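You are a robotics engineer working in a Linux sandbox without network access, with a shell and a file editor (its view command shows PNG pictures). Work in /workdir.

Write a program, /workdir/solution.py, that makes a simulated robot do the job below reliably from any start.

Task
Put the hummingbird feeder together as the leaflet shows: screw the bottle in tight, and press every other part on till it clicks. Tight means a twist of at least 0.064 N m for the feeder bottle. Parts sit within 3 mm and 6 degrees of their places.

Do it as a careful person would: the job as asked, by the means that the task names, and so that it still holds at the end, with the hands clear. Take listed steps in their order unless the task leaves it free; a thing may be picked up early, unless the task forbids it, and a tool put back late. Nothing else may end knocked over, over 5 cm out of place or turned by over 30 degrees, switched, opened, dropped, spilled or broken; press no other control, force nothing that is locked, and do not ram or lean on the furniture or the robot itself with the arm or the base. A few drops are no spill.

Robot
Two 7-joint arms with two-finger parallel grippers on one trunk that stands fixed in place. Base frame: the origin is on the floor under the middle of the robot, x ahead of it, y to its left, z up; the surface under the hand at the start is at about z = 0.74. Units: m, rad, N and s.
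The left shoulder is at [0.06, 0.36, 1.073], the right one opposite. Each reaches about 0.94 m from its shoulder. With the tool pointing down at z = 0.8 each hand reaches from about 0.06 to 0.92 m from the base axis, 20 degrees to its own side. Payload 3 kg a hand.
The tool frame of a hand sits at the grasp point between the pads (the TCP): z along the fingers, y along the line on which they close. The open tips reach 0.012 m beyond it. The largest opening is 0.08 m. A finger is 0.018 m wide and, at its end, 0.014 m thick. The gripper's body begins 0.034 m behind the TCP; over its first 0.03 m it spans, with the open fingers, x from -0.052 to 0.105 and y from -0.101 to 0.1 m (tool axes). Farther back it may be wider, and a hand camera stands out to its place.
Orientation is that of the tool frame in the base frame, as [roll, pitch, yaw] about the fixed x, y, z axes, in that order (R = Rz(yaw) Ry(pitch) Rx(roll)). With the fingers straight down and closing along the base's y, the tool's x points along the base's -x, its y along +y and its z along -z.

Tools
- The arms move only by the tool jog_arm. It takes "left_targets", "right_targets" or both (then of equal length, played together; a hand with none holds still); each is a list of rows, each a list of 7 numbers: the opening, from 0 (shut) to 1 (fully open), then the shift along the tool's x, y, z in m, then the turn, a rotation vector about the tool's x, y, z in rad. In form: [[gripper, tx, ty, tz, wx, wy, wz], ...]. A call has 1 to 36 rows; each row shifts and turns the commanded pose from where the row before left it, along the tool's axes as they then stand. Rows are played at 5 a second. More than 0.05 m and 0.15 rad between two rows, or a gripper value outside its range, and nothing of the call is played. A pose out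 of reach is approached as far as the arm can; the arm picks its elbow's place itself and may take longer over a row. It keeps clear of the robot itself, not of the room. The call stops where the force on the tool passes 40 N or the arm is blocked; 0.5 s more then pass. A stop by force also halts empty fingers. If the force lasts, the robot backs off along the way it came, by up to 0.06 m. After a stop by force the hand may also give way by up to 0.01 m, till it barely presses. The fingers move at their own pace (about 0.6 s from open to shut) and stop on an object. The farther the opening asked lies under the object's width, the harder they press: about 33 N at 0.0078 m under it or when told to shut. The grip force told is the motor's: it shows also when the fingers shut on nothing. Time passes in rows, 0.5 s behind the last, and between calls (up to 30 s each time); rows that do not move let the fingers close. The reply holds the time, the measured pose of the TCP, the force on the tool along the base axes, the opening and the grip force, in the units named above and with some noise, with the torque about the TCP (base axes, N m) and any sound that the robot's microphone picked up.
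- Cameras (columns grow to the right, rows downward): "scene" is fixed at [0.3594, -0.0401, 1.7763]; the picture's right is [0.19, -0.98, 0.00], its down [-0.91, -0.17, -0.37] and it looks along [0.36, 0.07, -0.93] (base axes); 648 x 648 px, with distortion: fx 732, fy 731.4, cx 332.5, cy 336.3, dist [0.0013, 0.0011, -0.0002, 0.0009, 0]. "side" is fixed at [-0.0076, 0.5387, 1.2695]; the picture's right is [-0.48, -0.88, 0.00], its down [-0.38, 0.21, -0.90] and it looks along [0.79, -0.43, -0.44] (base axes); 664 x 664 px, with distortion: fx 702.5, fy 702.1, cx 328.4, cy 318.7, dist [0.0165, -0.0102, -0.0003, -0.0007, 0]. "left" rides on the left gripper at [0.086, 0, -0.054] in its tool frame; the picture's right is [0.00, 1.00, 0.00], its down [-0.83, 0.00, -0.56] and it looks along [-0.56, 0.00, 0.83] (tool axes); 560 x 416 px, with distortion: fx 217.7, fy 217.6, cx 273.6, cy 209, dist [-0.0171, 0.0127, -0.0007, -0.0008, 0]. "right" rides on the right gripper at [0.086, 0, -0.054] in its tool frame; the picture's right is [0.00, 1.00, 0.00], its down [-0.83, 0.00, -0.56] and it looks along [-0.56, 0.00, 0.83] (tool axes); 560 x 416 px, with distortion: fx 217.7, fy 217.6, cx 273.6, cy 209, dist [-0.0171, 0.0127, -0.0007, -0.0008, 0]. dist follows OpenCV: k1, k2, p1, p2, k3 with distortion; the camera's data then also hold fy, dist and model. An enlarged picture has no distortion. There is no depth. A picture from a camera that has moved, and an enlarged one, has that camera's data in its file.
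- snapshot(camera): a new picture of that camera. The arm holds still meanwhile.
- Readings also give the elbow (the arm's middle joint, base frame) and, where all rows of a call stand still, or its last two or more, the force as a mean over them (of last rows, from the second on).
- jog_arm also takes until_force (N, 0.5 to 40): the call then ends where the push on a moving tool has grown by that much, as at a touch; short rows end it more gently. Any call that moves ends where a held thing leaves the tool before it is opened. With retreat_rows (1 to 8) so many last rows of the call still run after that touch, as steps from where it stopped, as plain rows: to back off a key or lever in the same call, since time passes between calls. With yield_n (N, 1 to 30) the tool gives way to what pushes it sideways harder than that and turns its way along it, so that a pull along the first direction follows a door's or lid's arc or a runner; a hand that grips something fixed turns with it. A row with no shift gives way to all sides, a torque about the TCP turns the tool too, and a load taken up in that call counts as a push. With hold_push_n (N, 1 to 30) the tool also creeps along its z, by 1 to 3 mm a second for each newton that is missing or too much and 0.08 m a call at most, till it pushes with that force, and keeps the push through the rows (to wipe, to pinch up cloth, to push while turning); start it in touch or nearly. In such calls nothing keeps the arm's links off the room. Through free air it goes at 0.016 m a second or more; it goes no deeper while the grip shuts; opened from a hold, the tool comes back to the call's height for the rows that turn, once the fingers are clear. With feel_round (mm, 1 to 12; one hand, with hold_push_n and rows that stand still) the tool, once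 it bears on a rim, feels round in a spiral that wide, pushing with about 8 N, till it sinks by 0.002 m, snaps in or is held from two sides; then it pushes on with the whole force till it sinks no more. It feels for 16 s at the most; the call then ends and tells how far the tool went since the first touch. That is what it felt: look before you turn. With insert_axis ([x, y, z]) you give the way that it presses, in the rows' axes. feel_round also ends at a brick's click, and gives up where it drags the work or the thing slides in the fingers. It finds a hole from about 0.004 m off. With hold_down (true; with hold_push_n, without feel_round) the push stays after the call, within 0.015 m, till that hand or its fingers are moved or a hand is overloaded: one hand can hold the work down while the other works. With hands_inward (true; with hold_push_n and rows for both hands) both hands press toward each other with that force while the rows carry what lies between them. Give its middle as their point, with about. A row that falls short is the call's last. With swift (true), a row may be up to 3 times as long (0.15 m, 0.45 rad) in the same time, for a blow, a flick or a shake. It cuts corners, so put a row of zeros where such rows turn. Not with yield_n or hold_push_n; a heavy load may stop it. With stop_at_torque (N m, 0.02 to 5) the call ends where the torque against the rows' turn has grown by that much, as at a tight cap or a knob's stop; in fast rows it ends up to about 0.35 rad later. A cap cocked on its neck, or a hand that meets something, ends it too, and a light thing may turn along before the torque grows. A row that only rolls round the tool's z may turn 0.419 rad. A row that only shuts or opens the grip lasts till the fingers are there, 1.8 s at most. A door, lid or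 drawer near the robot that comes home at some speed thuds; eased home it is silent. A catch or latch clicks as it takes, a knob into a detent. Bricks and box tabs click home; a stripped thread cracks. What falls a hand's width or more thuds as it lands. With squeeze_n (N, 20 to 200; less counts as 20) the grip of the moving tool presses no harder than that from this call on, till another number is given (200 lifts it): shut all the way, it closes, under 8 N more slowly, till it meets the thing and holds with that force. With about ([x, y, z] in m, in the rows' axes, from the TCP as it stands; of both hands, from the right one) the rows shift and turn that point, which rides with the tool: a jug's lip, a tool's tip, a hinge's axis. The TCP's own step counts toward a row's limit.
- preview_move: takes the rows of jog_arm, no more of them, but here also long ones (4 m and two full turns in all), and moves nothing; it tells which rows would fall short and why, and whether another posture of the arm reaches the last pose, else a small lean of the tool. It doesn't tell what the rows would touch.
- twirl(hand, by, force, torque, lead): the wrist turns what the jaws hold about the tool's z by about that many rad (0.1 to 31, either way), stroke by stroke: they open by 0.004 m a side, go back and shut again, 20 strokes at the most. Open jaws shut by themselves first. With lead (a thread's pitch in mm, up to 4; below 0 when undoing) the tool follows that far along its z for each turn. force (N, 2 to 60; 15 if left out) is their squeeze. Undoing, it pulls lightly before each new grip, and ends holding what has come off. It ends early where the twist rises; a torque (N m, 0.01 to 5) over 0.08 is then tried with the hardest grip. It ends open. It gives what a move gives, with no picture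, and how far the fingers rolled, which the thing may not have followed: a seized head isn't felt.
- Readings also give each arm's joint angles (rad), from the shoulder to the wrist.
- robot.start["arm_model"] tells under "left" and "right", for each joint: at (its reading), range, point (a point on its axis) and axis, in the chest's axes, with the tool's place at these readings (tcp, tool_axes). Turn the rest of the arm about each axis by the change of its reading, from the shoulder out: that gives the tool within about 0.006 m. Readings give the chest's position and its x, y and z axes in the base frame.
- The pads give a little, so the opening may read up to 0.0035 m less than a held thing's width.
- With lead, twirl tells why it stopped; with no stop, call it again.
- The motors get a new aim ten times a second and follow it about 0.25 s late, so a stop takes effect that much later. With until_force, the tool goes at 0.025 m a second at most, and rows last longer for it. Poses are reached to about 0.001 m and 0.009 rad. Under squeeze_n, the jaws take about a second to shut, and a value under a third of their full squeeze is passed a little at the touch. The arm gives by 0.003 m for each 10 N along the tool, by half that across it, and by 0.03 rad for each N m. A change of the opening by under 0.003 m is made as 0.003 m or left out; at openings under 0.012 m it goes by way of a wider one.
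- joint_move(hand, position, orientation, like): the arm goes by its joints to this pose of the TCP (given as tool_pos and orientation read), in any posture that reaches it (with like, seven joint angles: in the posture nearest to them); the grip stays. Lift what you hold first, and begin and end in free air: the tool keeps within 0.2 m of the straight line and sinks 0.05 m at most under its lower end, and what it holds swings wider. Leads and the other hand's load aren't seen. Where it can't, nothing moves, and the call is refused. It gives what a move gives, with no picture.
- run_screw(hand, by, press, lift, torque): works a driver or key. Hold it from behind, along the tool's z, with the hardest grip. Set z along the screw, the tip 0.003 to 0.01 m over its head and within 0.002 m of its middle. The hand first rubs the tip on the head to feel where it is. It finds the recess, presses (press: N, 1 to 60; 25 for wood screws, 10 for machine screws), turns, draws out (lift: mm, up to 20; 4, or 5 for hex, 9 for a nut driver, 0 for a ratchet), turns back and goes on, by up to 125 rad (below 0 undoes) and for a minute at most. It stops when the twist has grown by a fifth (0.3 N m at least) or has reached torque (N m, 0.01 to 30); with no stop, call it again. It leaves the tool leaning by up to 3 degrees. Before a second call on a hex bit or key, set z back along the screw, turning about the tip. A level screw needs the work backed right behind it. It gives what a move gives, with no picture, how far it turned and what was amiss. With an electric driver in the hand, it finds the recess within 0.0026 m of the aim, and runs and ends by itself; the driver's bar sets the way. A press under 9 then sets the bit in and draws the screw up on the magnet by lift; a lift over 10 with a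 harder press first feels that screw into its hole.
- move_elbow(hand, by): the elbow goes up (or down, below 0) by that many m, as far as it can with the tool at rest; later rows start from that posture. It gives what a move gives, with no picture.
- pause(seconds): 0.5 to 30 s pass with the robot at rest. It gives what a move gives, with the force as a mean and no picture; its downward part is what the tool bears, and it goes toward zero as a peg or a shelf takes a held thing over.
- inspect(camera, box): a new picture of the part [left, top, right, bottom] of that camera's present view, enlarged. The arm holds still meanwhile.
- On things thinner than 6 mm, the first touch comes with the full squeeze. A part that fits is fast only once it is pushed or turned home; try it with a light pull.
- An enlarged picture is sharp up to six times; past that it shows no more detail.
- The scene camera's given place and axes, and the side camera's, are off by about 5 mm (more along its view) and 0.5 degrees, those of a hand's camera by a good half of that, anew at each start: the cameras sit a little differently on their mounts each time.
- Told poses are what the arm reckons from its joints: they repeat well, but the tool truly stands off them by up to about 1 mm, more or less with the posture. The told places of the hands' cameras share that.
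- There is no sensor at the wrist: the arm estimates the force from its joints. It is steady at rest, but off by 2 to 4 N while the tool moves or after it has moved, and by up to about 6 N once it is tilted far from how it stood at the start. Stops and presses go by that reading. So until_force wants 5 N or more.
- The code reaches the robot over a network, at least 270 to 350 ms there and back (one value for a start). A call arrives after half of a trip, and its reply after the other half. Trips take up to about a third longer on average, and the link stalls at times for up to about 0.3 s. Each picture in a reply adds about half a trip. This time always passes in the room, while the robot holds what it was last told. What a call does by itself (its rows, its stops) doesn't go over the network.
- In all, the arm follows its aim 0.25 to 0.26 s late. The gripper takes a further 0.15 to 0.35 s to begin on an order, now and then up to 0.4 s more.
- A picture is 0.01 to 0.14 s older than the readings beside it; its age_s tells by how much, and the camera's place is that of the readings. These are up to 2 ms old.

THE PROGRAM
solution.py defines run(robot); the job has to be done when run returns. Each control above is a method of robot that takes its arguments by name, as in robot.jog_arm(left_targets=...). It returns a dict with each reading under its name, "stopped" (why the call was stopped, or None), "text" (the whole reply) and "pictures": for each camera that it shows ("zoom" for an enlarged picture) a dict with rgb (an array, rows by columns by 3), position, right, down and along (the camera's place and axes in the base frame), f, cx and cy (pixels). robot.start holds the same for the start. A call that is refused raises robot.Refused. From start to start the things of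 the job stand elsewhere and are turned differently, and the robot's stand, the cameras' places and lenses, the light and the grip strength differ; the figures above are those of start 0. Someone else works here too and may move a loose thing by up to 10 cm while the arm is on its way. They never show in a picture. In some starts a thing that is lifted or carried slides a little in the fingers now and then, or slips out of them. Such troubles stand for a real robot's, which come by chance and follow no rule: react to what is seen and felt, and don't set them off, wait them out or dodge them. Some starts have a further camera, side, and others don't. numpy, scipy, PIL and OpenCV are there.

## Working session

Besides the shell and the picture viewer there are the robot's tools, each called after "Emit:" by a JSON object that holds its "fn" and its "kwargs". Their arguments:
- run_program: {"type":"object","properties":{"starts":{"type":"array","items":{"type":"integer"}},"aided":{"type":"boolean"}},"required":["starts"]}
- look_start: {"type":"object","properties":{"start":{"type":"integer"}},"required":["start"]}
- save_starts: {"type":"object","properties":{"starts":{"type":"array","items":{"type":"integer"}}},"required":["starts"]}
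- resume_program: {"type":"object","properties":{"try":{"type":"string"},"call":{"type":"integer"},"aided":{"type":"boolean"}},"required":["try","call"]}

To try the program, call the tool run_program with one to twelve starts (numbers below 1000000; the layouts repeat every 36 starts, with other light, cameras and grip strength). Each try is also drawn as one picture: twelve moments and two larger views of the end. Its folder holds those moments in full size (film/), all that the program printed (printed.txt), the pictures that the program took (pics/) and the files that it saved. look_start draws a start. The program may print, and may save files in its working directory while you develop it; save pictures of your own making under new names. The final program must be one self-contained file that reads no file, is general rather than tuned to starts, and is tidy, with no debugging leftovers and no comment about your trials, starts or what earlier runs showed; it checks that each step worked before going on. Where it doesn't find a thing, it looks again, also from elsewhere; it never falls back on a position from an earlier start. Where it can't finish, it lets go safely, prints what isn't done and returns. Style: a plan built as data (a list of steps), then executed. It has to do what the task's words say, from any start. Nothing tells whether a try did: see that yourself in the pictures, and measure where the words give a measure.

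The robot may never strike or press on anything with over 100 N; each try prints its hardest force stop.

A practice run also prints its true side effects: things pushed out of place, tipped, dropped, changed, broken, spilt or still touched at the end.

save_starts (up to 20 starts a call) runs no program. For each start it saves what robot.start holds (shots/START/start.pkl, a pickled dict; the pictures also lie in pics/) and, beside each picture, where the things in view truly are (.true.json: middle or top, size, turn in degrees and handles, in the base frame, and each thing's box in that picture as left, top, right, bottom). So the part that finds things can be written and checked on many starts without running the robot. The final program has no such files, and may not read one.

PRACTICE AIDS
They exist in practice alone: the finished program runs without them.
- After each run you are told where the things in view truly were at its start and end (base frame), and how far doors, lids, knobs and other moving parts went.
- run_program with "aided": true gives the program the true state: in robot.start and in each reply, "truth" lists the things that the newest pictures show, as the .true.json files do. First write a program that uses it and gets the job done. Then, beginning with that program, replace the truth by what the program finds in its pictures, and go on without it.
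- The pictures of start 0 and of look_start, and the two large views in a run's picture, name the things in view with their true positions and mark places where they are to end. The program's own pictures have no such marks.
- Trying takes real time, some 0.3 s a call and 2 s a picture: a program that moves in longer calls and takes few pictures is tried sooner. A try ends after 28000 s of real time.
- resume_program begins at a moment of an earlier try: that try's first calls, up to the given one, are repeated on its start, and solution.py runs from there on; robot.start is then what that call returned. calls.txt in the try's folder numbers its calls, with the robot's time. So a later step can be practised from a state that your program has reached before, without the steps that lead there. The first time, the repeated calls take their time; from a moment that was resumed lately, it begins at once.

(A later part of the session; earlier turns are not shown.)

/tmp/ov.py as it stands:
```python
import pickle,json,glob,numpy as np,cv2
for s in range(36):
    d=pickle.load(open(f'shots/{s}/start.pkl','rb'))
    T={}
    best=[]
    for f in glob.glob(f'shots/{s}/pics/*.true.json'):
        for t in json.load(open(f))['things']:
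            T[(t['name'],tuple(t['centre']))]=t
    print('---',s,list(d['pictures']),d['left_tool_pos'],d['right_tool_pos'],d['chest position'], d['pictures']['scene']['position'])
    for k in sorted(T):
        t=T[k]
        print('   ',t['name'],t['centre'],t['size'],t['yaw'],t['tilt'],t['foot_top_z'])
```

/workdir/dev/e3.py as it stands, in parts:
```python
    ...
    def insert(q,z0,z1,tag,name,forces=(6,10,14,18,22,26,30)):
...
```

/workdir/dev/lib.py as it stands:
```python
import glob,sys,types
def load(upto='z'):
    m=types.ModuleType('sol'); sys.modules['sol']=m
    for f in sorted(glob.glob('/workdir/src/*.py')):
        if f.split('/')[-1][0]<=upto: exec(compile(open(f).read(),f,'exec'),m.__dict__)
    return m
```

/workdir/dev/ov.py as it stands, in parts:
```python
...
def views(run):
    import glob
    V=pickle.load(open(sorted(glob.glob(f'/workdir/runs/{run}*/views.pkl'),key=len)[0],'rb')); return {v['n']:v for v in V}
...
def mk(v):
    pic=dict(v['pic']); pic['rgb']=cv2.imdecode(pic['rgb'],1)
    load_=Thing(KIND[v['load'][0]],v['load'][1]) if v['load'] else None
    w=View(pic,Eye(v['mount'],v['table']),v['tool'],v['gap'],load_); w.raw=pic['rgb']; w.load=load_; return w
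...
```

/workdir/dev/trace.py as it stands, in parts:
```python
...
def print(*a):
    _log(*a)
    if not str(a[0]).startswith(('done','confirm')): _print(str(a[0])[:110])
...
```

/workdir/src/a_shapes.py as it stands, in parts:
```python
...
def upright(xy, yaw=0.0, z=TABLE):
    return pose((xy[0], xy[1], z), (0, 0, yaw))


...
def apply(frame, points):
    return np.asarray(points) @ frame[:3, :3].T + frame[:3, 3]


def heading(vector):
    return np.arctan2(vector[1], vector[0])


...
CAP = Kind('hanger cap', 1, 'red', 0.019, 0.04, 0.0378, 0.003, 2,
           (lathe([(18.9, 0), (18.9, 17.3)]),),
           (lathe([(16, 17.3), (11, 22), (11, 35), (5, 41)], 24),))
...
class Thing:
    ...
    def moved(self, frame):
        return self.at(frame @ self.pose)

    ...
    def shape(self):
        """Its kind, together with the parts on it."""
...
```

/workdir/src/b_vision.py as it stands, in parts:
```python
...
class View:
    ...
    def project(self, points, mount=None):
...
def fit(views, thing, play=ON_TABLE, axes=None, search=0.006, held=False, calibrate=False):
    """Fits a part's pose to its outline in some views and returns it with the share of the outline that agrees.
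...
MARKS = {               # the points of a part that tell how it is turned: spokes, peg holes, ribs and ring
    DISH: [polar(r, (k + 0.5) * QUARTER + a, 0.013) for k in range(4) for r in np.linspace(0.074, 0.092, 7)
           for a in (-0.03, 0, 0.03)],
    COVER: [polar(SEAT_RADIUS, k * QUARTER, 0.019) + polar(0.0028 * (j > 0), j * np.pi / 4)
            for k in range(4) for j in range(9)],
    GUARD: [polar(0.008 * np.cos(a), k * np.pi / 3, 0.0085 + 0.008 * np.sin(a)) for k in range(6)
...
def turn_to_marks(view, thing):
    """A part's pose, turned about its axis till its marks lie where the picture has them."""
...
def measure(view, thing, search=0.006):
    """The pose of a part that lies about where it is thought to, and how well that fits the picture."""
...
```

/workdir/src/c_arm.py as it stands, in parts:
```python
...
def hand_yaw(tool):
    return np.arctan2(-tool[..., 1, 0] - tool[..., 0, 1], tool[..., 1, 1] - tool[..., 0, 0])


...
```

Emit:
{"fn": "run_program", "kwargs": {"starts": [100,101,102,103,104,105,106,107,108,109]}}

```text
start 100: the program ran to its end; ended at 695 s after 374 calls; force stops 0; side effects: none; picture: runs/036_start100/film.png
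truly, at the start (base frame, m): nectar dish middle [0.678, -0.023, 0.761], turned 94.0 degrees; feeder cover middle [0.742, 0.215, 0.752], turned 164.0 degrees; feeder flower middle [0.576, 0.207, 0.749], turned 148.0 degrees; bee guard middle [0.532, -0.197, 0.748], turned 121.0 degrees; feeder flower middle [0.575, 0.467, 0.749], turned 63.0 degrees; bee guard middle [0.757, -0.347, 0.748], turned 117.0 degrees; feeder flower middle [0.554, 0.344, 0.749], turned -40.0 degrees; bee guard middle [0.608, -0.266, 0.748], turned -148.0 degrees; feeder flower middle [0.679, 0.443, 0.749], turned -140.0 degrees; bee guard middle [0.929, -0.29, 0.748], turned -95.0 degrees; feeder bottle middle [0.813, -0.128, 0.768], turned 69.0 degrees; hanger cap middle [0.699, -0.388, 0.76], turned 141.0 degrees; draining peg middle [0.744, -0.231, 0.761], turned -99.0 degrees
truly, at the end (base frame, m): nectar dish middle [0.656, -0.017, 0.761], turned 31.0 degrees; feeder cover middle [0.656, -0.017, 0.77], turned 31.0 degrees; feeder flower middle [0.698, 0.009, 0.776], turned 10.0 degrees; bee guard middle [0.698, 0.009, 0.787], turned 122.0 degrees; feeder flower middle [0.613, -0.042, 0.776], turned -58.0 degrees; bee guard middle [0.63, 0.026, 0.787], turned 0.0 degrees; feeder flower middle [0.63, 0.026, 0.776], turned -59.0 degrees; bee guard middle [0.681, -0.06, 0.787], turned -178.0 degrees; feeder flower middle [0.681, -0.06, 0.776], turned -132.0 degrees; bee guard middle [0.613, -0.042, 0.787], turned 120.0 degrees; feeder bottle middle [0.656, -0.017, 0.843], turned 14.0 degrees; hanger cap middle [0.656, -0.017, 0.929], turned 28.0 degrees; draining peg middle [0.743, -0.23, 0.761], turned -99.0 degrees
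done: find the parts
done: set the dish where both hands can work
setback (press the cover on): the fingers did not close on the cover
done: press the cover on
done: press flower 1 on
done: press flower 2 on
done: press flower 3 on
done: press flower 4 on
done: press bee guard 1 on
done: press bee guard 2 on
done: press bee guard 3 on
done: press bee guard 4 on
done: lay the hanger cap ready
done: stand the bottle on the draining peg
done: set the bottle into the dish
done: screw the bottle tight
done: press the hanger cap on
done: take the hands away
the feeder is together

start 101: the program ran to its end; ended at 854 s after 441 calls; force stops 0; side effects: none; picture: runs/036_start101/film.png
truly, at the start (base frame, m): nectar dish middle [0.751, 0.143, 0.761], turned -15.0 degrees; feeder cover middle [0.809, 0.375, 0.752], turned -79.0 degrees; feeder flower middle [0.556, 0.067, 0.749], turned -36.0 degrees; bee guard middle [0.589, -0.003, 0.748], turned 50.0 degrees; feeder flower middle [0.595, 0.518, 0.749], turned 47.0 degrees; bee guard middle [0.623, -0.256, 0.748], turned -139.0 degrees; feeder flower middle [0.56, 0.202, 0.749], turned 157.0 degrees; bee guard middle [0.864, -0.129, 0.748], turned -108.0 degrees; feeder flower middle [0.581, 0.406, 0.749], turned -54.0 degrees; bee guard middle [0.74, -0.257, 0.748], turned -33.0 degrees; feeder bottle middle [0.688, -0.273, 0.768], turned -75.0 degrees; hanger cap middle [0.827, -0.216, 0.76], turned -116.0 degrees; draining peg middle [0.772, -0.079, 0.761], turned -90.0 degrees
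truly, at the end (base frame, m): nectar dish middle [0.638, 0.016, 0.761], turned -60.0 degrees; feeder cover middle [0.638, 0.016, 0.77], turned -150.0 degrees; feeder flower middle [0.681, 0.041, 0.776], turned 158.0 degrees; bee guard middle [0.663, -0.027, 0.787], turned -1.0 degrees; feeder flower middle [0.594, -0.009, 0.776], turned -62.0 degrees; bee guard middle [0.681, 0.041, 0.787], turned -120.0 degrees; feeder flower middle [0.663, -0.027, 0.776], turned 153.0 degrees; bee guard middle [0.613, 0.06, 0.787], turned -120.0 degrees; feeder flower middle [0.613, 0.06, 0.776], turned -61.0 degrees; bee guard middle [0.594, -0.009, 0.787], turned -60.0 degrees; feeder bottle middle [0.638, 0.016, 0.843], turned -120.0 degrees; hanger cap middle [0.638, 0.016, 0.929], turned -67.0 degrees
done: find the parts
done: set the dish where both hands can work
done: press the cover on
done: press flower 1 on
done: press flower 2 on
done: press flower 3 on
done: press flower 4 on
done: press bee guard 1 on
done: press bee guard 2 on
done: press bee guard 3 on
done: press bee guard 4 on
done: lay the hanger cap ready
done: stand the bottle on the draining peg
done: set the bottle into the dish
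done: screw the bottle tight
done: press the hanger cap on
done: take the hands away
the feeder is together

start 102: the program ran to its end; ended at 786 s after 411 calls; force stops 0; side effects: none; picture: runs/036_start102/film.png
truly, at the start (base frame, m): nectar dish middle [0.701, 0.097, 0.761], turned 91.0 degrees; feeder cover middle [0.712, 0.337, 0.752], turned -167.0 degrees; feeder flower middle [0.562, 0.033, 0.749], turned 106.0 degrees; bee guard middle [0.657, -0.389, 0.748], turned 81.0 degrees; feeder flower middle [0.561, 0.496, 0.749], turned -5.0 degrees; bee guard middle [0.625, -0.192, 0.748], turned 132.0 degrees; feeder flower middle [0.562, 0.24, 0.749], turned -160.0 degrees; bee guard middle [0.604, -0.08, 0.748], turned -85.0 degrees; feeder flower middle [0.555, 0.428, 0.749], turned -32.0 degrees; bee guard middle [0.884, 0.073, 0.748], turned 14.0 degrees; feeder bottle middle [0.734, -0.035, 0.768], turned 129.0 degrees; hanger cap middle [0.663, -0.248, 0.76], turned -122.0 degrees; draining peg middle [0.814, -0.124, 0.761], turned -76.0 degrees
truly, at the end (base frame, m): nectar dish middle [0.631, 0.056, 0.761], turned 37.0 degrees; feeder cover middle [0.631, 0.056, 0.77], turned 127.0 degrees; feeder flower middle [0.661, 0.016, 0.776], turned 19.0 degrees; bee guard middle [0.601, 0.096, 0.787], turned 68.0 degrees; feeder flower middle [0.591, 0.026, 0.776], turned -126.0 degrees; bee guard middle [0.671, 0.086, 0.787], turned -174.0 degrees; feeder flower middle [0.671, 0.086, 0.776], turned 91.0 degrees; bee guard middle [0.661, 0.016, 0.787], turned -174.0 degrees; feeder flower middle [0.601, 0.096, 0.776], turned 17.0 degrees; bee guard middle [0.591, 0.026, 0.787], turned 66.0 degrees; feeder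 bottle middle [0.631, 0.056, 0.843], turned 94.0 degrees; hanger cap middle [0.631, 0.056, 0.929], turned -155.0 degrees
done: find the parts
done: set the dish where both hands can work
done: press the cover on
done: press flower 1 on
done: press flower 2 on
done: press flower 3 on
done: press flower 4 on
done: press bee guard 1 on
done: press bee guard 2 on
done: press bee guard 3 on
done: press bee guard 4 on
done: lay the hanger cap ready
done: stand the bottle on the draining peg
done: set the bottle into the dish
done: screw the bottle tight
done: press the hanger cap on
done: take the hands away
the feeder is together

start 103: the program ran to its end; ended at 891 s after 442 calls; force stops 0; side effects: none; picture: runs/036_start103/film.png
truly, at the start (base frame, m): nectar dish middle [0.758, 0.025, 0.761], turned -92.0 degrees; feeder cover middle [0.72, 0.269, 0.752], turned 70.0 degrees; feeder flower middle [0.81, 0.45, 0.749], turned 29.0 degrees; bee guard middle [0.901, -0.191, 0.748], turned 152.0 degrees; feeder flower middle [0.569, 0.098, 0.749], turned -24.0 degrees; bee guard middle [0.57, -0.138, 0.748], turned -179.0 degrees; feeder flower middle [0.552, 0.198, 0.749], turned 113.0 degrees; bee guard middle [0.573, -0.027, 0.748], turned 50.0 degrees; feeder flower middle [0.589, 0.294, 0.749], turned 170.0 degrees; bee guard middle [0.605, -0.09, 0.748], turned 99.0 degrees; feeder bottle middle [0.648, -0.297, 0.768], turned -10.0 degrees; hanger cap middle [0.604, -0.219, 0.76], turned -37.0 degrees; draining peg middle [0.772, -0.179, 0.761], turned -90.0 degrees
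truly, at the end (base frame, m): nectar dish middle [0.665, -0.018, 0.761], turned -149.0 degrees; feeder cover middle [0.665, -0.018, 0.77], turned 31.0 degrees; feeder flower middle [0.64, 0.025, 0.776], turned 84.0 degrees; bee guard middle [0.622, -0.044, 0.787], turned 59.0 degrees; feeder flower middle [0.691, -0.061, 0.776], turned -59.0 degrees; bee guard middle [0.708, 0.007, 0.787], turned 121.0 degrees; feeder flower middle [0.622, -0.044, 0.776], turned 86.0 degrees; bee guard middle [0.691, -0.061, 0.787], turned 121.0 degrees; feeder flower middle [0.708, 0.007, 0.776], turned 83.0 degrees; bee guard middle [0.64, 0.025, 0.787], turned 61.0 degrees; feeder bottle middle [0.665, -0.018, 0.843], turned -120.0 degrees; hanger cap middle [0.665, -0.018, 0.929], turned -149.0 degrees; draining peg middle [0.772, -0.179, 0.761], turned -90.0 degrees
done: find the parts
done: set the dish where both hands can work
done: press the cover on
done: press flower 1 on
setback (press flower 2 on): the flower is not as it was
done: press flower 2 on
done: press flower 3 on
done: press flower 4 on
done: press bee guard 1 on
done: press bee guard 2 on
done: press bee guard 3 on
done: press bee guard 4 on
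done: lay the hanger cap ready
done: stand the bottle on the draining peg
done: set the bottle into the dish
done: screw the bottle tight
done: press the hanger cap on
done: take the hands away
the feeder is together

start 104: the program ran to its end; ended at 858 s after 447 calls; force stops 0; side effects: none; picture: runs/036_start104/film.png
truly, at the start (base frame, m): nectar dish middle [0.784, 0.092, 0.761], turned 10.0 degrees; feeder cover middle [0.778, 0.361, 0.752], turned 77.0 degrees; feeder flower middle [0.612, -0.014, 0.749], turned 21.0 degrees; bee guard middle [0.558, 0.007, 0.748], turned -102.0 degrees; feeder flower middle [0.589, 0.46, 0.749], turned -151.0 degrees; bee guard middle [0.595, 0.173, 0.748], turned 106.0 degrees; feeder flower middle [0.72, 0.544, 0.749], turned 41.0 degrees; bee guard middle [0.589, -0.242, 0.748], turned -15.0 degrees; feeder flower middle [0.561, 0.305, 0.749], turned 149.0 degrees; bee guard middle [0.781, -0.274, 0.748], turned 162.0 degrees; feeder bottle middle [0.604, -0.192, 0.768], turned 33.0 degrees; hanger cap middle [0.632, -0.329, 0.76], turned -151.0 degrees; draining peg middle [0.772, -0.129, 0.761], turned -90.0 degrees
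truly, at the end (base frame, m): nectar dish middle [0.638, 0.008, 0.761], turned -55.0 degrees; feeder cover middle [0.638, 0.008, 0.77], turned 36.0 degrees; feeder flower middle [0.668, -0.032, 0.776], turned 17.0 degrees; bee guard middle [0.679, 0.037, 0.787], turned 126.0 degrees; feeder flower middle [0.609, 0.049, 0.776], turned -129.0 degrees; bee guard middle [0.668, -0.032, 0.787], turned 66.0 degrees; feeder flower middle [0.598, -0.021, 0.776], turned -125.0 degrees; bee guard middle [0.598, -0.021, 0.787], turned -56.0 degrees; feeder flower middle [0.679, 0.037, 0.776], turned 18.0 degrees; bee guard middle [0.609, 0.049, 0.787], turned 125.0 degrees; feeder bottle middle [0.638, 0.008, 0.843], turned -103.0 degrees; hanger cap middle [0.638, 0.008, 0.929], turned -150.0 degrees
done: find the parts
done: set the dish where both hands can work
done: press the cover on
done: press flower 1 on
done: press flower 2 on
done: press flower 3 on
done: press flower 4 on
done: press bee guard 1 on
done: press bee guard 2 on
done: press bee guard 3 on
setback (press bee guard 4 on): no way to grip the bee guard
done: press bee guard 4 on
done: lay the hanger cap ready
setback (stand the bottle on the draining peg): the bottle slipped out of the fingers
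done: stand the bottle on the draining peg
done: set the bottle into the dish
done: screw the bottle tight
done: press the hanger cap on
done: take the hands away
the feeder is together

start 105: the program ran to its end; ended at 860 s after 427 calls; force stops 0; side effects: none; picture: runs/036_start105/film.png
truly, at the start (base frame, m): nectar dish middle [0.728, 0.096, 0.761], turned 85.0 degrees; feeder cover middle [0.791, 0.345, 0.752], turned 162.0 degrees; feeder flower middle [0.6, 0.252, 0.749], turned 130.0 degrees; bee guard middle [0.627, -0.219, 0.748], turned 163.0 degrees; feeder flower middle [0.573, 0.391, 0.749], turned 75.0 degrees; bee guard middle [0.89, -0.283, 0.748], turned 84.0 degrees; feeder flower middle [0.565, 0.153, 0.749], turned -116.0 degrees; bee guard middle [0.802, -0.244, 0.748], turned 159.0 degrees; feeder flower middle [0.654, 0.378, 0.749], turned 10.0 degrees; bee guard middle [0.592, -0.173, 0.748], turned -28.0 degrees; feeder bottle middle [0.695, -0.291, 0.768], turned -110.0 degrees; hanger cap middle [0.652, -0.1, 0.76], turned 128.0 degrees; draining peg middle [0.772, -0.129, 0.761], turned -90.0 degrees
truly, at the end (base frame, m): nectar dish middle [0.637, 0.026, 0.761], turned 34.0 degrees; feeder cover middle [0.637, 0.026, 0.77], turned 125.0 degrees; feeder flower middle [0.678, 0.055, 0.776], turned 16.0 degrees; bee guard middle [0.665, -0.015, 0.787], turned 125.0 degrees; feeder flower middle [0.595, -0.002, 0.776], turned -56.0 degrees; bee guard middle [0.595, -0.002, 0.787], turned 64.0 degrees; feeder flower middle [0.665, -0.015, 0.776], turned -126.0 degrees; bee guard middle [0.608, 0.068, 0.787], turned 62.0 degrees; feeder flower middle [0.608, 0.068, 0.776], turned 17.0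 degrees; bee guard middle [0.678, 0.055, 0.787], turned 4.0 degrees; feeder bottle middle [0.637, 0.026, 0.843], turned -115.0 degrees; hanger cap middle [0.637, 0.026, 0.929], turned 121.0 degrees
done: find the parts
done: set the dish where both hands can work
setback (press the cover on): the cover slipped out of the fingers
done: press the cover on
done: press flower 1 on
done: press flower 2 on
done: press flower 3 on
done: press flower 4 on
done: press bee guard 1 on
done: press bee guard 2 on
done: press bee guard 3 on
done: press bee guard 4 on
done: lay the hanger cap ready
done: stand the bottle on the draining peg
done: set the bottle into the dish
done: screw the bottle tight
done: press the hanger cap on
done: take the hands away
the feeder is together

start 106: the program ran to its end; ended at 946 s after 458 calls; force stops 0; side effects: none; picture: runs/036_start106/film.png
truly, at the start (base frame, m): nectar dish middle [0.784, 0.08, 0.761], turned 91.0 degrees; feeder cover middle [0.802, 0.317, 0.752], turned -157.0 degrees; feeder flower middle [0.709, 0.494, 0.749], turned 134.0 degrees; bee guard middle [0.583, -0.092, 0.748], turned -123.0 degrees; feeder flower middle [0.639, 0.404, 0.749], turned -93.0 degrees; bee guard middle [0.63, -0.092, 0.748], turned -134.0 degrees; feeder flower middle [0.644, -0.002, 0.749], turned 9.0 degrees; bee guard middle [0.708, -0.095, 0.748], turned 154.0 degrees; feeder flower middle [0.562, 0.482, 0.749], turned 16.0 degrees; bee guard middle [0.828, -0.309, 0.748], turned 146.0 degrees; feeder bottle middle [0.772, -0.237, 0.768], turned -73.0 degrees; hanger cap middle [0.614, -0.194, 0.76], turned 38.0 degrees; draining peg middle [0.827, -0.15, 0.761], turned -101.0 degrees
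truly, at the end (base frame, m): nectar dish middle [0.636, 0.026, 0.761], turned 35.0 degrees; feeder cover middle [0.636, 0.026, 0.77], turned -145.0 degrees; feeder flower middle [0.607, 0.067, 0.776], turned 89.0 degrees; bee guard middle [0.677, 0.055, 0.787], turned -176.0 degrees; feeder flower middle [0.677, 0.055, 0.776], turned 156.0 degrees; bee guard middle [0.607, 0.067, 0.787], turned -176.0 degrees; feeder flower middle [0.665, -0.015, 0.776], turned 18.0 degrees; bee guard middle [0.665, -0.015, 0.787], turned 124.0 degrees; feeder flower middle [0.595, -0.002, 0.776], turned -122.0 degrees; bee guard middle [0.595, -0.002, 0.787], turned 63.0 degrees; feeder bottle middle [0.636, 0.026, 0.843], turned -112.0 degrees; hanger cap middle [0.636, 0.026, 0.929], turned 26.0 degrees
done: find the parts
done: set the dish where both hands can work
setback (press the cover on): the cover slipped out of the fingers
setback (press the cover on): the cover slipped out of the fingers
done: press the cover on
done: press flower 1 on
done: press flower 2 on
done: press flower 3 on
done: press flower 4 on
done: press bee guard 1 on
done: press bee guard 2 on
done: press bee guard 3 on
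done: press bee guard 4 on
done: lay the hanger cap ready
done: stand the bottle on the draining peg
done: set the bottle into the dish
done: screw the bottle tight
done: press the hanger cap on
done: take the hands away
the feeder is together

start 107: the program ran to its end; ended at 764 s after 400 calls; force stops 0; side effects: none; picture: runs/036_start107/film.png
truly, at the start (base frame, m): nectar dish middle [0.781, 0.093, 0.761], turned 172.0 degrees; feeder cover middle [0.671, 0.299, 0.752], turned 178.0 degrees; feeder flower middle [0.614, 0.082, 0.749], turned 132.0 degrees; bee guard middle [0.593, -0.357, 0.748], turned 17.0 degrees; feeder flower middle [0.611, 0.525, 0.749], turned -150.0 degrees; bee guard middle [0.64, -0.077, 0.748], turned 58.0 degrees; feeder flower middle [0.82, 0.33, 0.749], turned 34.0 degrees; bee guard middle [0.624, 0.011, 0.748], turned 68.0 degrees; feeder flower middle [0.548, 0.272, 0.749], turned 113.0 degrees; bee guard middle [0.89, -0.353, 0.748], turned 169.0 degrees; feeder bottle middle [0.578, -0.243, 0.768], turned 168.0 degrees; hanger cap middle [0.657, -0.138, 0.76], turned -128.0 degrees; draining peg middle [0.772, -0.129, 0.761], turned -90.0 degrees
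truly, at the end (base frame, m): nectar dish middle [0.635, 0.048, 0.761], turned 126.0 degrees; feeder cover middle [0.635, 0.048, 0.77], turned 127.0 degrees; feeder flower middle [0.665, 0.008, 0.776], turned 92.0 degrees; bee guard middle [0.605, 0.088, 0.787], turned 8.0 degrees; feeder flower middle [0.595, 0.018, 0.776], turned 90.0 degrees; bee guard middle [0.675, 0.077, 0.787], turned 6.0 degrees; feeder flower middle [0.675, 0.077, 0.776], turned -53.0 degrees; bee guard middle [0.665, 0.008, 0.787], turned 65.0 degrees; feeder flower middle [0.605, 0.088, 0.776], turned 91.0 degrees; bee guard middle [0.595, 0.018, 0.787], turned -114.0 degrees; feeder bottle middle [0.635, 0.048, 0.843], turned -114.0 degrees; hanger cap middle [0.635, 0.048, 0.929], turned -61.0 degrees
done: find the parts
done: set the dish where both hands can work
done: press the cover on
done: press flower 1 on
done: press flower 2 on
done: press flower 3 on
done: press flower 4 on
done: press bee guard 1 on
done: press bee guard 2 on
done: press bee guard 3 on
done: press bee guard 4 on
done: lay the hanger cap ready
done: stand the bottle on the draining peg
done: set the bottle into the dish
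done: screw the bottle tight
done: press the hanger cap on
done: take the hands away
the feeder is together

start 108: the program ran to its end; ended at 770 s after 406 calls; force stops 0; side effects: none; picture: runs/036_start108/film.png
truly, at the start (base frame, m): nectar dish middle [0.801, 0.121, 0.761], turned -84.0 degrees; feeder cover middle [0.757, 0.376, 0.752], turned 157.0 degrees; feeder flower middle [0.569, 0.306, 0.749], turned -42.0 degrees; bee guard middle [0.707, -0.115, 0.748], turned 33.0 degrees; feeder flower middle [0.599, 0.068, 0.749], turned 163.0 degrees; bee guard middle [0.633, -0.251, 0.748], turned -55.0 degrees; feeder flower middle [0.649, 0.191, 0.749], turned 52.0 degrees; bee guard middle [0.67, -0.163, 0.748], turned -17.0 degrees; feeder flower middle [0.556, 0.149, 0.749], turned -37.0 degrees; bee guard middle [0.817, -0.076, 0.748], turned 178.0 degrees; feeder bottle middle [0.88, -0.237, 0.768], turned -130.0 degrees; hanger cap middle [0.812, -0.337, 0.76], turned 121.0 degrees; draining peg middle [0.792, -0.182, 0.761], turned -72.0 degrees
truly, at the end (base frame, m): nectar dish middle [0.641, 0.006, 0.761], turned -146.0 degrees; feeder cover middle [0.641, 0.006, 0.77], turned 124.0 degrees; feeder flower middle [0.6, -0.022, 0.776], turned 160.0 degrees; bee guard middle [0.682, 0.034, 0.787], turned -54.0 degrees; feeder flower middle [0.682, 0.034, 0.776], turned 17.0 degrees; bee guard middle [0.613, 0.048, 0.787], turned -174.0 degrees; feeder flower middle [0.669, -0.035, 0.776], turned 15.0 degrees; bee guard middle [0.669, -0.035, 0.787], turned -116.0 degrees; feeder flower middle [0.613, 0.048, 0.776], turned 14.0 degrees; bee guard middle [0.6, -0.022, 0.787], turned -177.0 degrees;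 feeder bottle middle [0.641, 0.006, 0.843], turned -127.0 degrees; hanger cap middle [0.641, 0.006, 0.929], turned -144.0 degrees
done: find the parts
done: set the dish where both hands can work
done: press the cover on
done: press flower 1 on
done: press flower 2 on
done: press flower 3 on
done: press flower 4 on
done: press bee guard 1 on
done: press bee guard 2 on
done: press bee guard 3 on
done: press bee guard 4 on
done: lay the hanger cap ready
done: stand the bottle on the draining peg
done: set the bottle into the dish
done: screw the bottle tight
done: press the hanger cap on
done: take the hands away
the feeder is together

start 109: the program ran to its end; ended at 824 s after 408 calls; force stops 0; side effects: none; picture: runs/036_start109/film.png
truly, at the start (base frame, m): nectar dish middle [0.738, 0.076, 0.761], turned -89.0 degrees; feeder cover middle [0.746, 0.402, 0.752], turned 110.0 degrees; feeder flower middle [0.583, -0.05, 0.749], turned 123.0 degrees; bee guard middle [0.526, 0.115, 0.748], turned 0.0 degrees; feeder flower middle [0.563, 0.074, 0.749], turned 89.0 degrees; bee guard middle [0.631, -0.226, 0.748], turned 99.0 degrees; feeder flower middle [0.585, 0.279, 0.749], turned -15.0 degrees; bee guard middle [0.729, -0.077, 0.748], turned -42.0 degrees; feeder flower middle [0.564, 0.475, 0.749], turned 120.0 degrees; bee guard middle [0.572, -0.182, 0.748], turned 35.0 degrees; feeder bottle middle [0.702, -0.345, 0.768], turned 116.0 degrees; hanger cap middle [0.626, -0.283, 0.76], turned -146.0 degrees; draining peg middle [0.772, -0.179, 0.761], turned -90.0 degrees
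truly, at the end (base frame, m): nectar dish middle [0.635, 0.012, 0.761], turned -146.0 degrees; feeder cover middle [0.635, 0.012, 0.77], turned 34.0 degrees; feeder flower middle [0.677, 0.039, 0.776], turned 15.0 degrees; bee guard middle [0.608, 0.053, 0.787], turned -57.0 degrees; feeder flower middle [0.663, -0.03, 0.776], turned 84.0 degrees; bee guard middle [0.594, -0.016, 0.787], turned 65.0 degrees; feeder flower middle [0.608, 0.053, 0.776], turned 12.0 degrees; bee guard middle [0.663, -0.03, 0.787], turned -55.0 degrees; feeder flower middle [0.594, -0.016, 0.776], turned -53.0 degrees; bee guard middle [0.677, 0.039, 0.787], turned 63.0 degrees; feeder bottle middle [0.635, 0.012, 0.843], turned -127.0 degrees; hanger cap middle [0.635, 0.012, 0.929], turned -153.0 degrees; draining peg middle [0.773, -0.178, 0.761], turned -90.0 degrees
done: find the parts
done: set the dish where both hands can work
done: press the cover on
done: press flower 1 on
done: press flower 2 on
done: press flower 3 on
done: press flower 4 on
done: press bee guard 1 on
done: press bee guard 2 on
setback (press bee guard 3 on): no way to grip the bee guard
done: press bee guard 3 on
done: press bee guard 4 on
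done: lay the hanger cap ready
done: stand the bottle on the draining peg
done: set the bottle into the dish
done: screw the bottle tight
done: press the hanger cap on
done: take the hands away
the feeder is together
```

View /workdir/runs/036_start104/film.png

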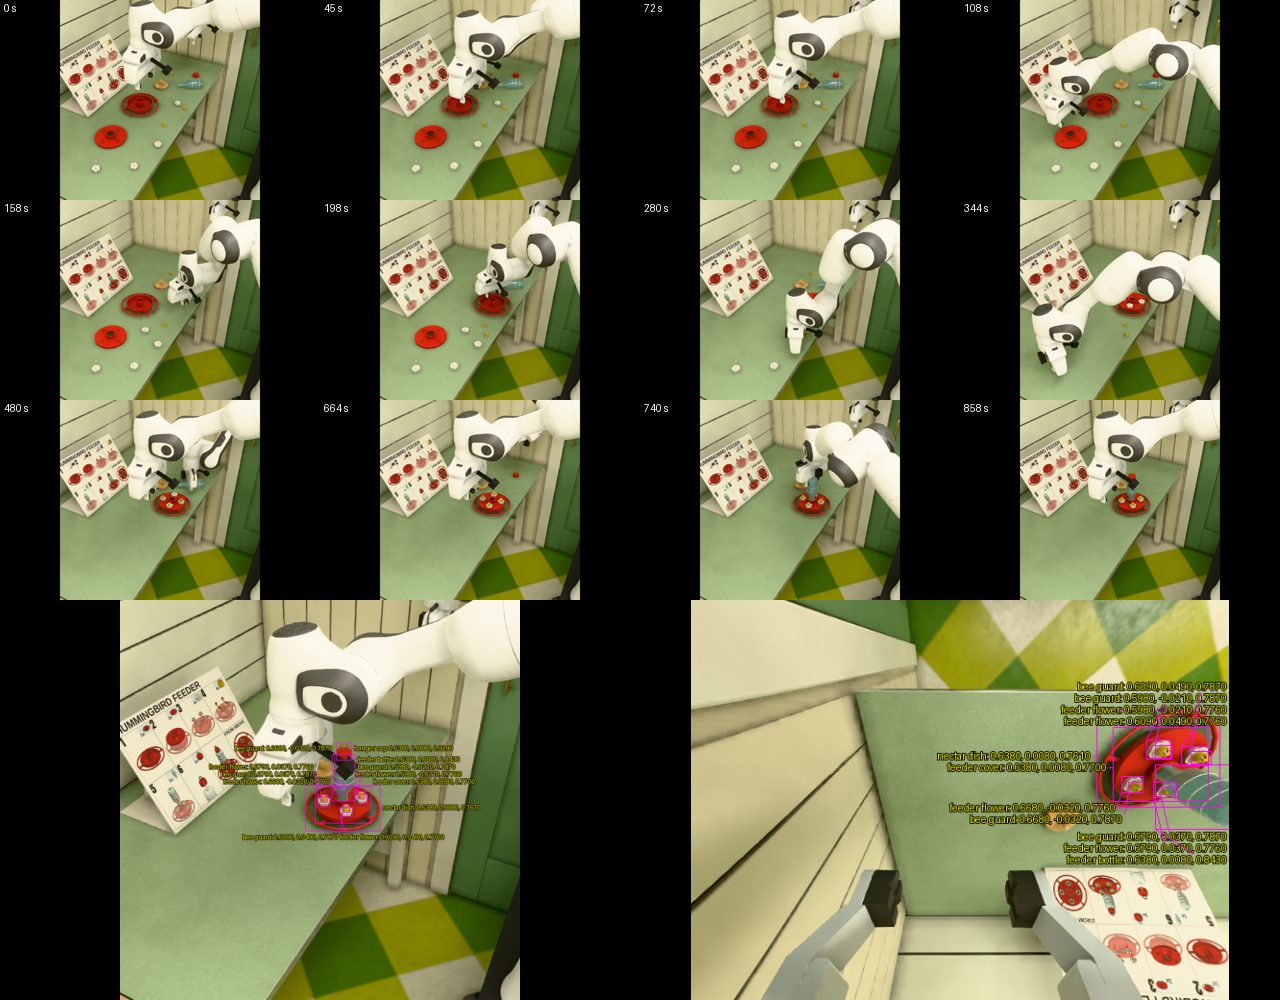

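```bash
cd /workdir && ls runs/036_start104 runs/036_start104/film; ls pics | head; find runs -name "*zoom*.png" | head -12
```

```text
runs/036_start104:
calls.txt
film
film.png
pics
printed.txt
solution.py

runs/036_start104/film:
00_0s.png
01_45s.png
02_72s.png
03_108s.png
04_158s.png
05_198s.png
06_280s.png
07_344s.png
08_480s.png
09_664s.png
10_740s.png
11_858s.png
runs/009_start24/pics/096_zoom.png
runs/005_start1/pics/044_zoom.png
runs/005_start1/pics/018_zoom.png
runs/005_start1/pics/051_zoom.png
runs/005_start1/pics/036_zoom.png
runs/005_start1/pics/056_zoom.png
runs/005_start1/pics/020_zoom.png
runs/005_start1/pics/055_zoom.png
runs/005_start1/pics/049_zoom.png
runs/012_start20/pics/075_zoom.png
runs/012_start20/pics/103_zoom.png
runs/012_start20/pics/151_zoom.png
```

```bash
cd /workdir && ls runs | head -8; find runs -name "*zoom*.png" | sed 's/\/pics.*//' | sort | uniq -c | head; python3 - <<'E'
import cv2,glob,numpy as np
fs=sorted(f for f in glob.glob('/workdir/runs/00[0-4]*/pics/*zoom*.png'))
print(len(fs),fs[:30])
ims=[cv2.putText(cv2.resize(cv2.imread(f),(220,220)),f.split('/')[3][:3]+'/'+f.split('/')[-1][:3],(2,14),0,.5,(255,0,0),2) for f in fs[:24]]
if ims:
    while len(ims)%6: ims.append(ims[0]*0)
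    cv2.imwrite('/tmp/z.png',np.vstack([np.hstack(ims[i:i+6]) for i in range(0,len(ims),6)]))
E
```

```text
003_start0
004_start1
005_start1
006_start1
007_start24
008_start24
009_start24
010_start24
     16 runs/003_start0
      4 runs/004_start1
      8 runs/005_start1
     23 runs/006_start1
      7 runs/007_start24
      1 runs/008_start24
      1 runs/009_start24
     35 runs/012_start16
     35 runs/012_start20
     35 runs/012_start24
20 ['/workdir/runs/003_start0/pics/001_zoom.png', '/workdir/runs/003_start0/pics/002_zoom.png', '/workdir/runs/003_start0/pics/003_zoom.png', '/workdir/runs/003_start0/pics/004_zoom.png', '/workdir/runs/003_start0/pics/005_zoom.png', '/workdir/runs/003_start0/pics/006_zoom.png', '/workdir/runs/003_start0/pics/007_zoom.png', '/workdir/runs/003_start0/pics/008_zoom.png', '/workdir/runs/003_start0/pics/009_zoom.png', '/workdir/runs/003_start0/pics/010_zoom.png', '/workdir/runs/003_start0/pics/012_zoom.png', '/workdir/runs/003_start0/pics/013_zoom.png', '/workdir/runs/003_start0/pics/014_zoom.png', '/workdir/runs/003_start0/pics/015_zoom.png', '/workdir/runs/003_start0/pics/016_zoom.png', '/workdir/runs/003_start0/pics/017_zoom.png', '/workdir/runs/004_start1/pics/018_zoom.png', '/workdir/runs/004_start1/pics/030_zoom.png', '/workdir/runs/004_start1/pics/032_zoom.png', '/workdir/runs/004_start1/pics/042_zoom.png']
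```

View /tmp/z.png

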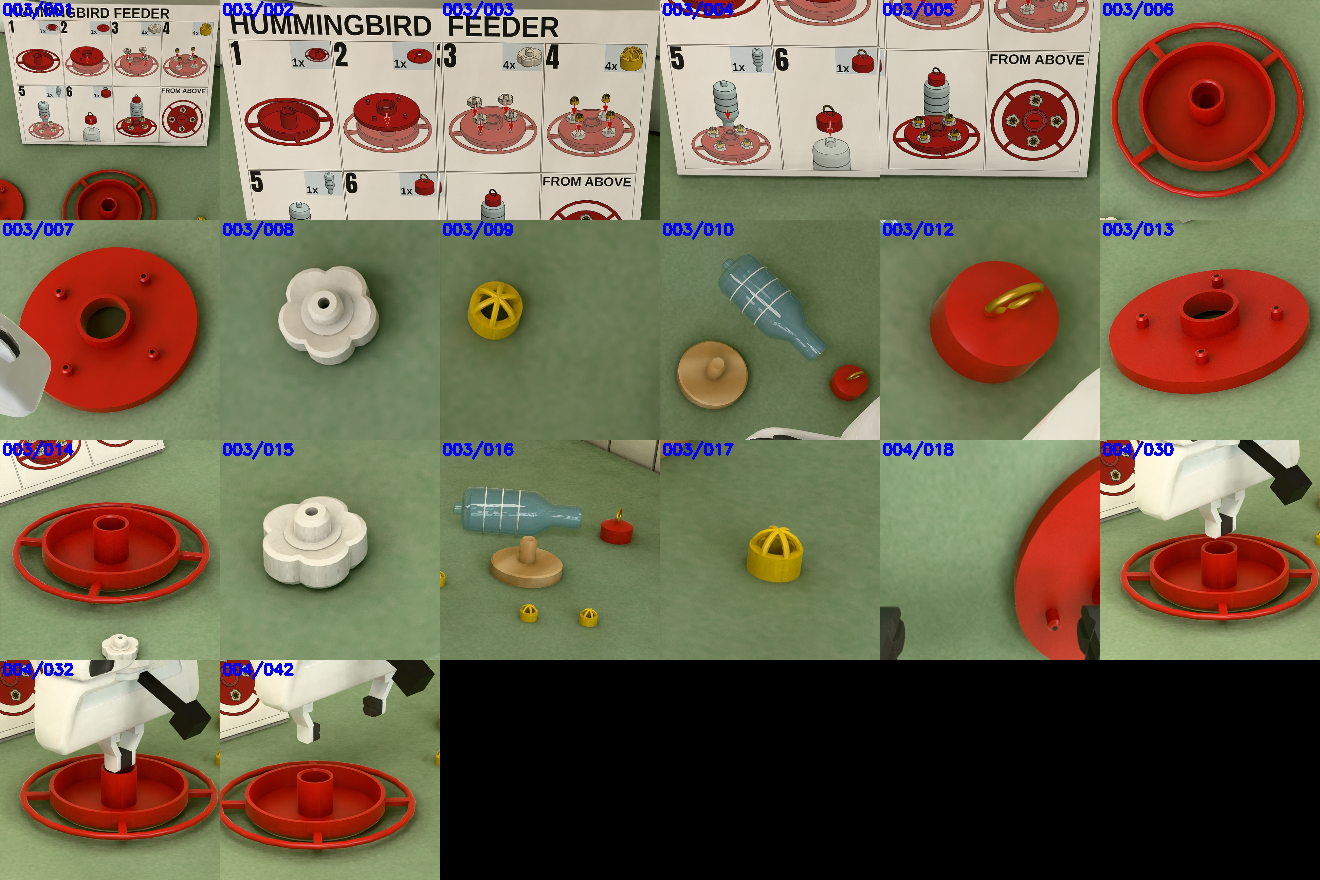

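```bash
cd /workdir && python3 - <<'E'
import cv2
im=cv2.imread('runs/003_start0/pics/005_zoom.png'); h,w=im.shape[:2]; print(h,w)
c=im[int(h*.33):int(h*.76),int(w*.48):int(w*.92)]
cv2.imwrite('/tmp/z.png',cv2.resize(c,(800,int(800*c.shape[0]/c.shape[1])),interpolation=cv2.INTER_CUBIC))
E
```

```text
648 648
```

View /tmp/z.png

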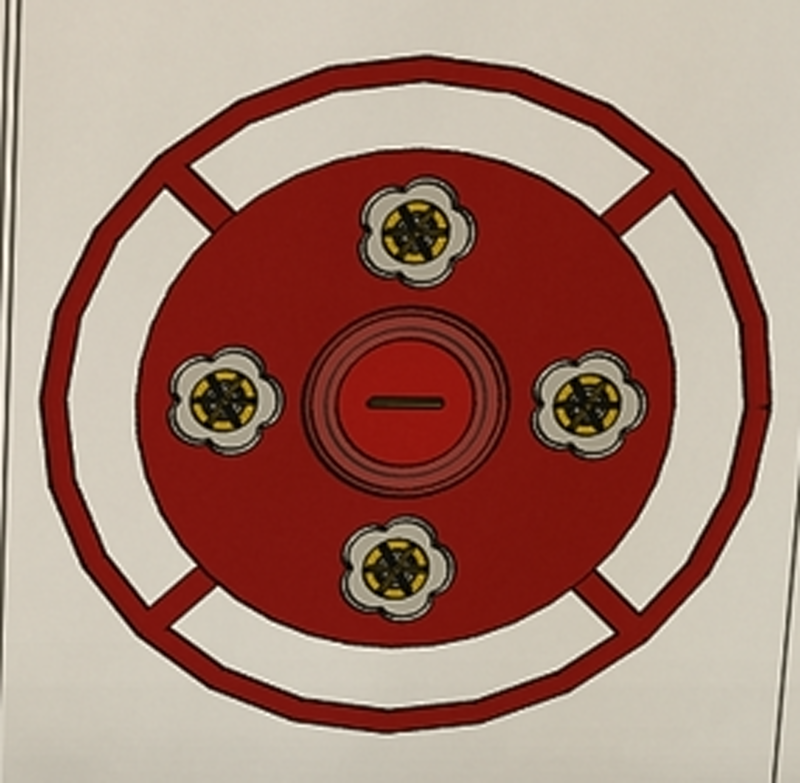

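```bash
cd /workdir && cat > dev/t_cap.py <<'E'
import sys,glob; sys.path.insert(0,'/workdir/dev')
from ov import *
import os
if not os.path.exists('/workdir/dev/cap.pkl'):
    out=[]
    for f in sorted(glob.glob('/workdir/runs/03[0145]*/views.pkl')):
        V=pickle.load(open(f,'rb')); run=f.split('/')[3]
        for i,v in enumerate(V):
            if v['load'] and v['load'][0]=='hanger cap' and V[i-1]['truth'] and not V[i-1]['load']:
                out.append((run,V[i-1],v,V[i+1] if i+1<len(V) else None))
    pickle.dump(out,open('/workdir/dev/cap.pkl','wb'))
C=pickle.load(open('/workdir/dev/cap.pkl','rb'))
def tr(v,name='hanger cap'):
    c=[t for t in (v or {}).get('truth') or [] if t['name']==name]; return c[0] if c else None
d=lambda a,p=180: (a+p/2)%p-p/2
if __name__=='__main__':
  ims=[]
  for run,a,b,c in C:
    ta,tb,tc=tr(a),tr(b),tr(c)
    if not(ta and tb): continue
    w=mk(a); f,s=measure(w,Thing(CAP,upright(ta['centre'])))
    e0=d(np.degrees(heading(f[:,0]))-ta['yaw']); rel=d(ta['yaw']-np.degrees(hand_yaw(a['tool'])))
    w2=mk(b); g=w2.load.moved(w2.tool); e1=d(np.degrees(g.yaw)-tb['yaw'])
    print(run,f"ring to view {rel:4.0f} table err {e0:5.1f} held err {e1:5.1f} turned after",tc and round(d(tc['yaw']-tb['yaw']),1),'vs dish',tc and tr(c,'nectar dish') and round(d(tc['yaw']-tr(c,'nectar dish')['yaw'],90),1))
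    for ww,t in ((w,Thing(CAP,f)),(w2,g)):
        px=ww.project(apply(t.pose,MARKS[CAP])); m=px.mean(0).astype(int); im=cv2.resize(ww.raw,None,fx=3,fy=3,interpolation=cv2.INTER_CUBIC)[...,::-1].copy()
        for q in px: cv2.circle(im,tuple(np.rint((q+.5)*3-.5).astype(int)),1,(255,0,0),-1)
        ims.append(cv2.getRectSubPix(im,(220,220),tuple(map(float,m*3))))
  ims=ims[:24]; cv2.imwrite('/tmp/z.png',np.vstack([np.hstack(ims[i:i+6]) for i in range(0,len(ims),6)]))
E
python3 dev/t_cap.py
```

```text
030_start18 ring to view   48 table err   8.2 held err   8.1 turned after 0.0 vs dish -8.0
030_start25 ring to view  -71 table err  -5.5 held err  -6.0 turned after 0.0 vs dish 6.0
030_start26 ring to view   78 table err   3.1 held err   3.2 turned after 0.0 vs dish -3.0
030_start27 ring to view   43 table err   7.0 held err   6.5 turned after 0.0 vs dish -7.0
030_start28 ring to view   21 table err   1.1 held err   1.8 turned after -1.0 vs dish -3.0
030_start29 ring to view  -71 table err  -2.4 held err  -2.8 turned after -1.0 vs dish 2.0
030_start31 ring to view  -37 table err  -4.8 held err  -5.2 turned after -1.0 vs dish 4.0
031_start30 ring to view   58 table err   7.9 held err   8.1 turned after 0.0 vs dish -10.0
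031_start32 ring to view   29 table err   6.2 held err   6.2 turned after 0.0 vs dish -6.0
031_start33 ring to view   38 table err   3.7 held err   4.1 turned after 0.0 vs dish -4.0
031_start34 ring to view   38 table err   8.8 held err   9.0 turned after 4.0 vs dish -5.0
031_start35 ring to view   52 table err  10.0 held err  10.2 turned after -1.0 vs dish -11.0
031_start36 ring to view  -44 table err  -1.2 held err  -1.9 turned after 0.0 vs dish 2.0
031_start37 ring to view   34 table err   9.1 held err   9.5 turned after 0.0 vs dish -8.0
031_start38 ring to view    3 table err  -1.5 held err  -0.8 turned after 0.0 vs dish 1.0
034_start39 ring to view  -23 table err   0.4 held err   0.3 turned after 0.0 vs dish 0.0
034_start40 ring to view   76 table err   1.7 held err   1.8 turned after 0.0 vs dish -2.0
034_start41 ring to view   74 table err   2.9 held err   3.1 turned after 0.0 vs dish -4.0
034_start42 ring to view    8 table err  -1.3 held err  -1.6 turned after 0.0 vs dish 2.0
034_start43 ring to view  -71 table err  -4.8 held err  -5.3 turned after -2.0 vs dish 4.0
034_start45 ring to view  -43 table err  -3.8 held err  -3.8 turned after 0.0 vs dish 3.0
034_start46 ring to view   15 table err  -0.3 held err  -0.9 turned after -1.0 vs dish 0.0
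034_start47 ring to view   41 table err  10.6 held err  10.2 turned after 0.0 vs dish -11.0
034_start48 ring to view  -11 table err  -0.4 held err   0.2 turned after 0.0 vs dish 0.0
035_start49 ring to view   -6 table err   0.9 held err   2.4 turned after -1.0 vs dish -3.0
035_start50 ring to view  -55 table err  -4.1 held err  -4.1 turned after 1.0 vs dish 5.0
035_start51 ring to view   42 table err   2.5 held err   2.5 turned after 1.0 vs dish -1.0
035_start52 ring to view   87 table err  -0.5 held err  -0.6 turned after 0.0 vs dish 1.0
035_start53 ring to view   21 table err  -2.1 held err  -2.0 turned after 0.0 vs dish 2.0
035_start54 ring to view  -72 table err  -4.1 held err  -0.8 turned after 1.0 vs dish 1.0
035_start55 ring to view   85 table err   2.6 held err   8.3 turned after -1.0 vs dish -9.0
035_start56 ring to view   -4 table err  -1.2 held err  -0.4 turned after 0.0 vs dish 0.0
035_start57 ring to view  -89 table err  -1.4 held err  -1.6 turned after 0.0 vs dish 2.0
035_start58 ring to view  -64 table err  -1.8 held err  -2.0 turned after 0.0 vs dish 2.0
```

View /tmp/z.png

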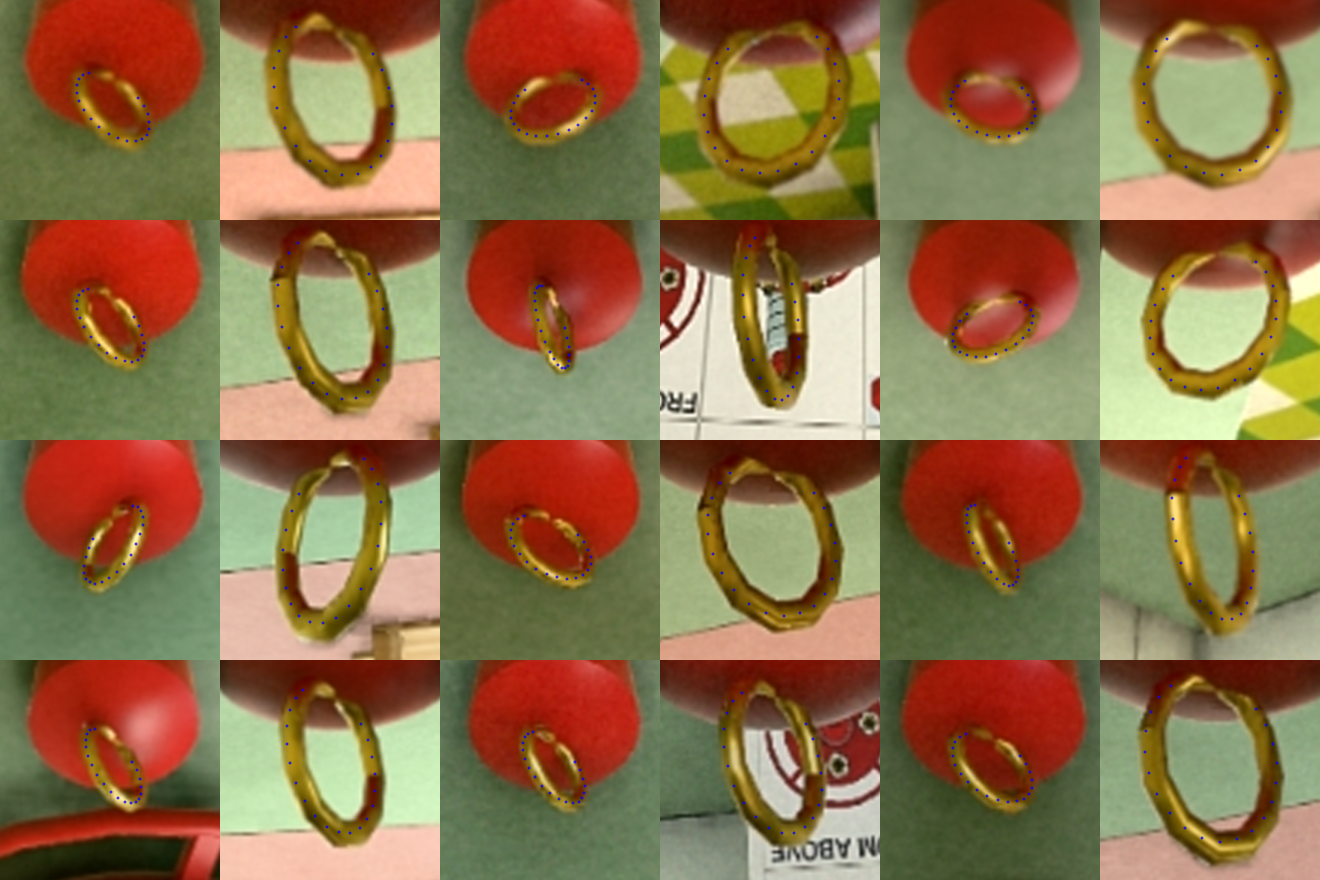

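```bash
cd /workdir && cat > dev/t_cap2.py <<'E'
import sys; sys.path.insert(0,'/workdir/dev')
from t_cap import *
D=[]
for run,a,b,c in C:
    ta=tr(a)
    if not ta: continue
    w=mk(a); f,s=fit([w],Thing(CAP,upright(ta['centre']))); D.append((w,Thing(CAP,f),ta['yaw']))
out=[]
for R in (0.008,0.0087,0.0094,0.010):
  for z in (0.028,0.029,0.03,0.031):
    for lo in (-0.8,-0.3):
      MARKS[CAP]=[(R*np.cos(a),0,z+R*np.sin(a)) for a in np.linspace(lo,np.pi-lo,20)]
      e=np.array([d(np.degrees(heading(turn_to_marks(w,t)[:,0]))-y) for w,t,y in D]); out.append((np.sqrt((e**2).mean()),np.abs(e).max(),R,z,lo))
for o in sorted(out)[:8]: print(np.round(o,4))
E
python3 dev/t_cap2.py
```

```text
[ 2.4369  4.941   0.0087  0.028  -0.3   ]
[ 2.6954  5.8939  0.0094  0.028  -0.3   ]
[ 2.8727  8.4641  0.0087  0.028  -0.8   ]
[ 2.9196  7.214   0.0094  0.029  -0.8   ]
[ 3.4742  8.4797  0.0094  0.029  -0.3   ]
[ 3.5005e+00  9.5785e+00  8.7000e-03  2.9000e-02 -3.0000e-01]
[ 3.5640e+00  8.6859e+00  8.0000e-03  2.9000e-02 -3.0000e-01]
[ 3.6511  7.1732  0.0094  0.028  -0.8   ]
```

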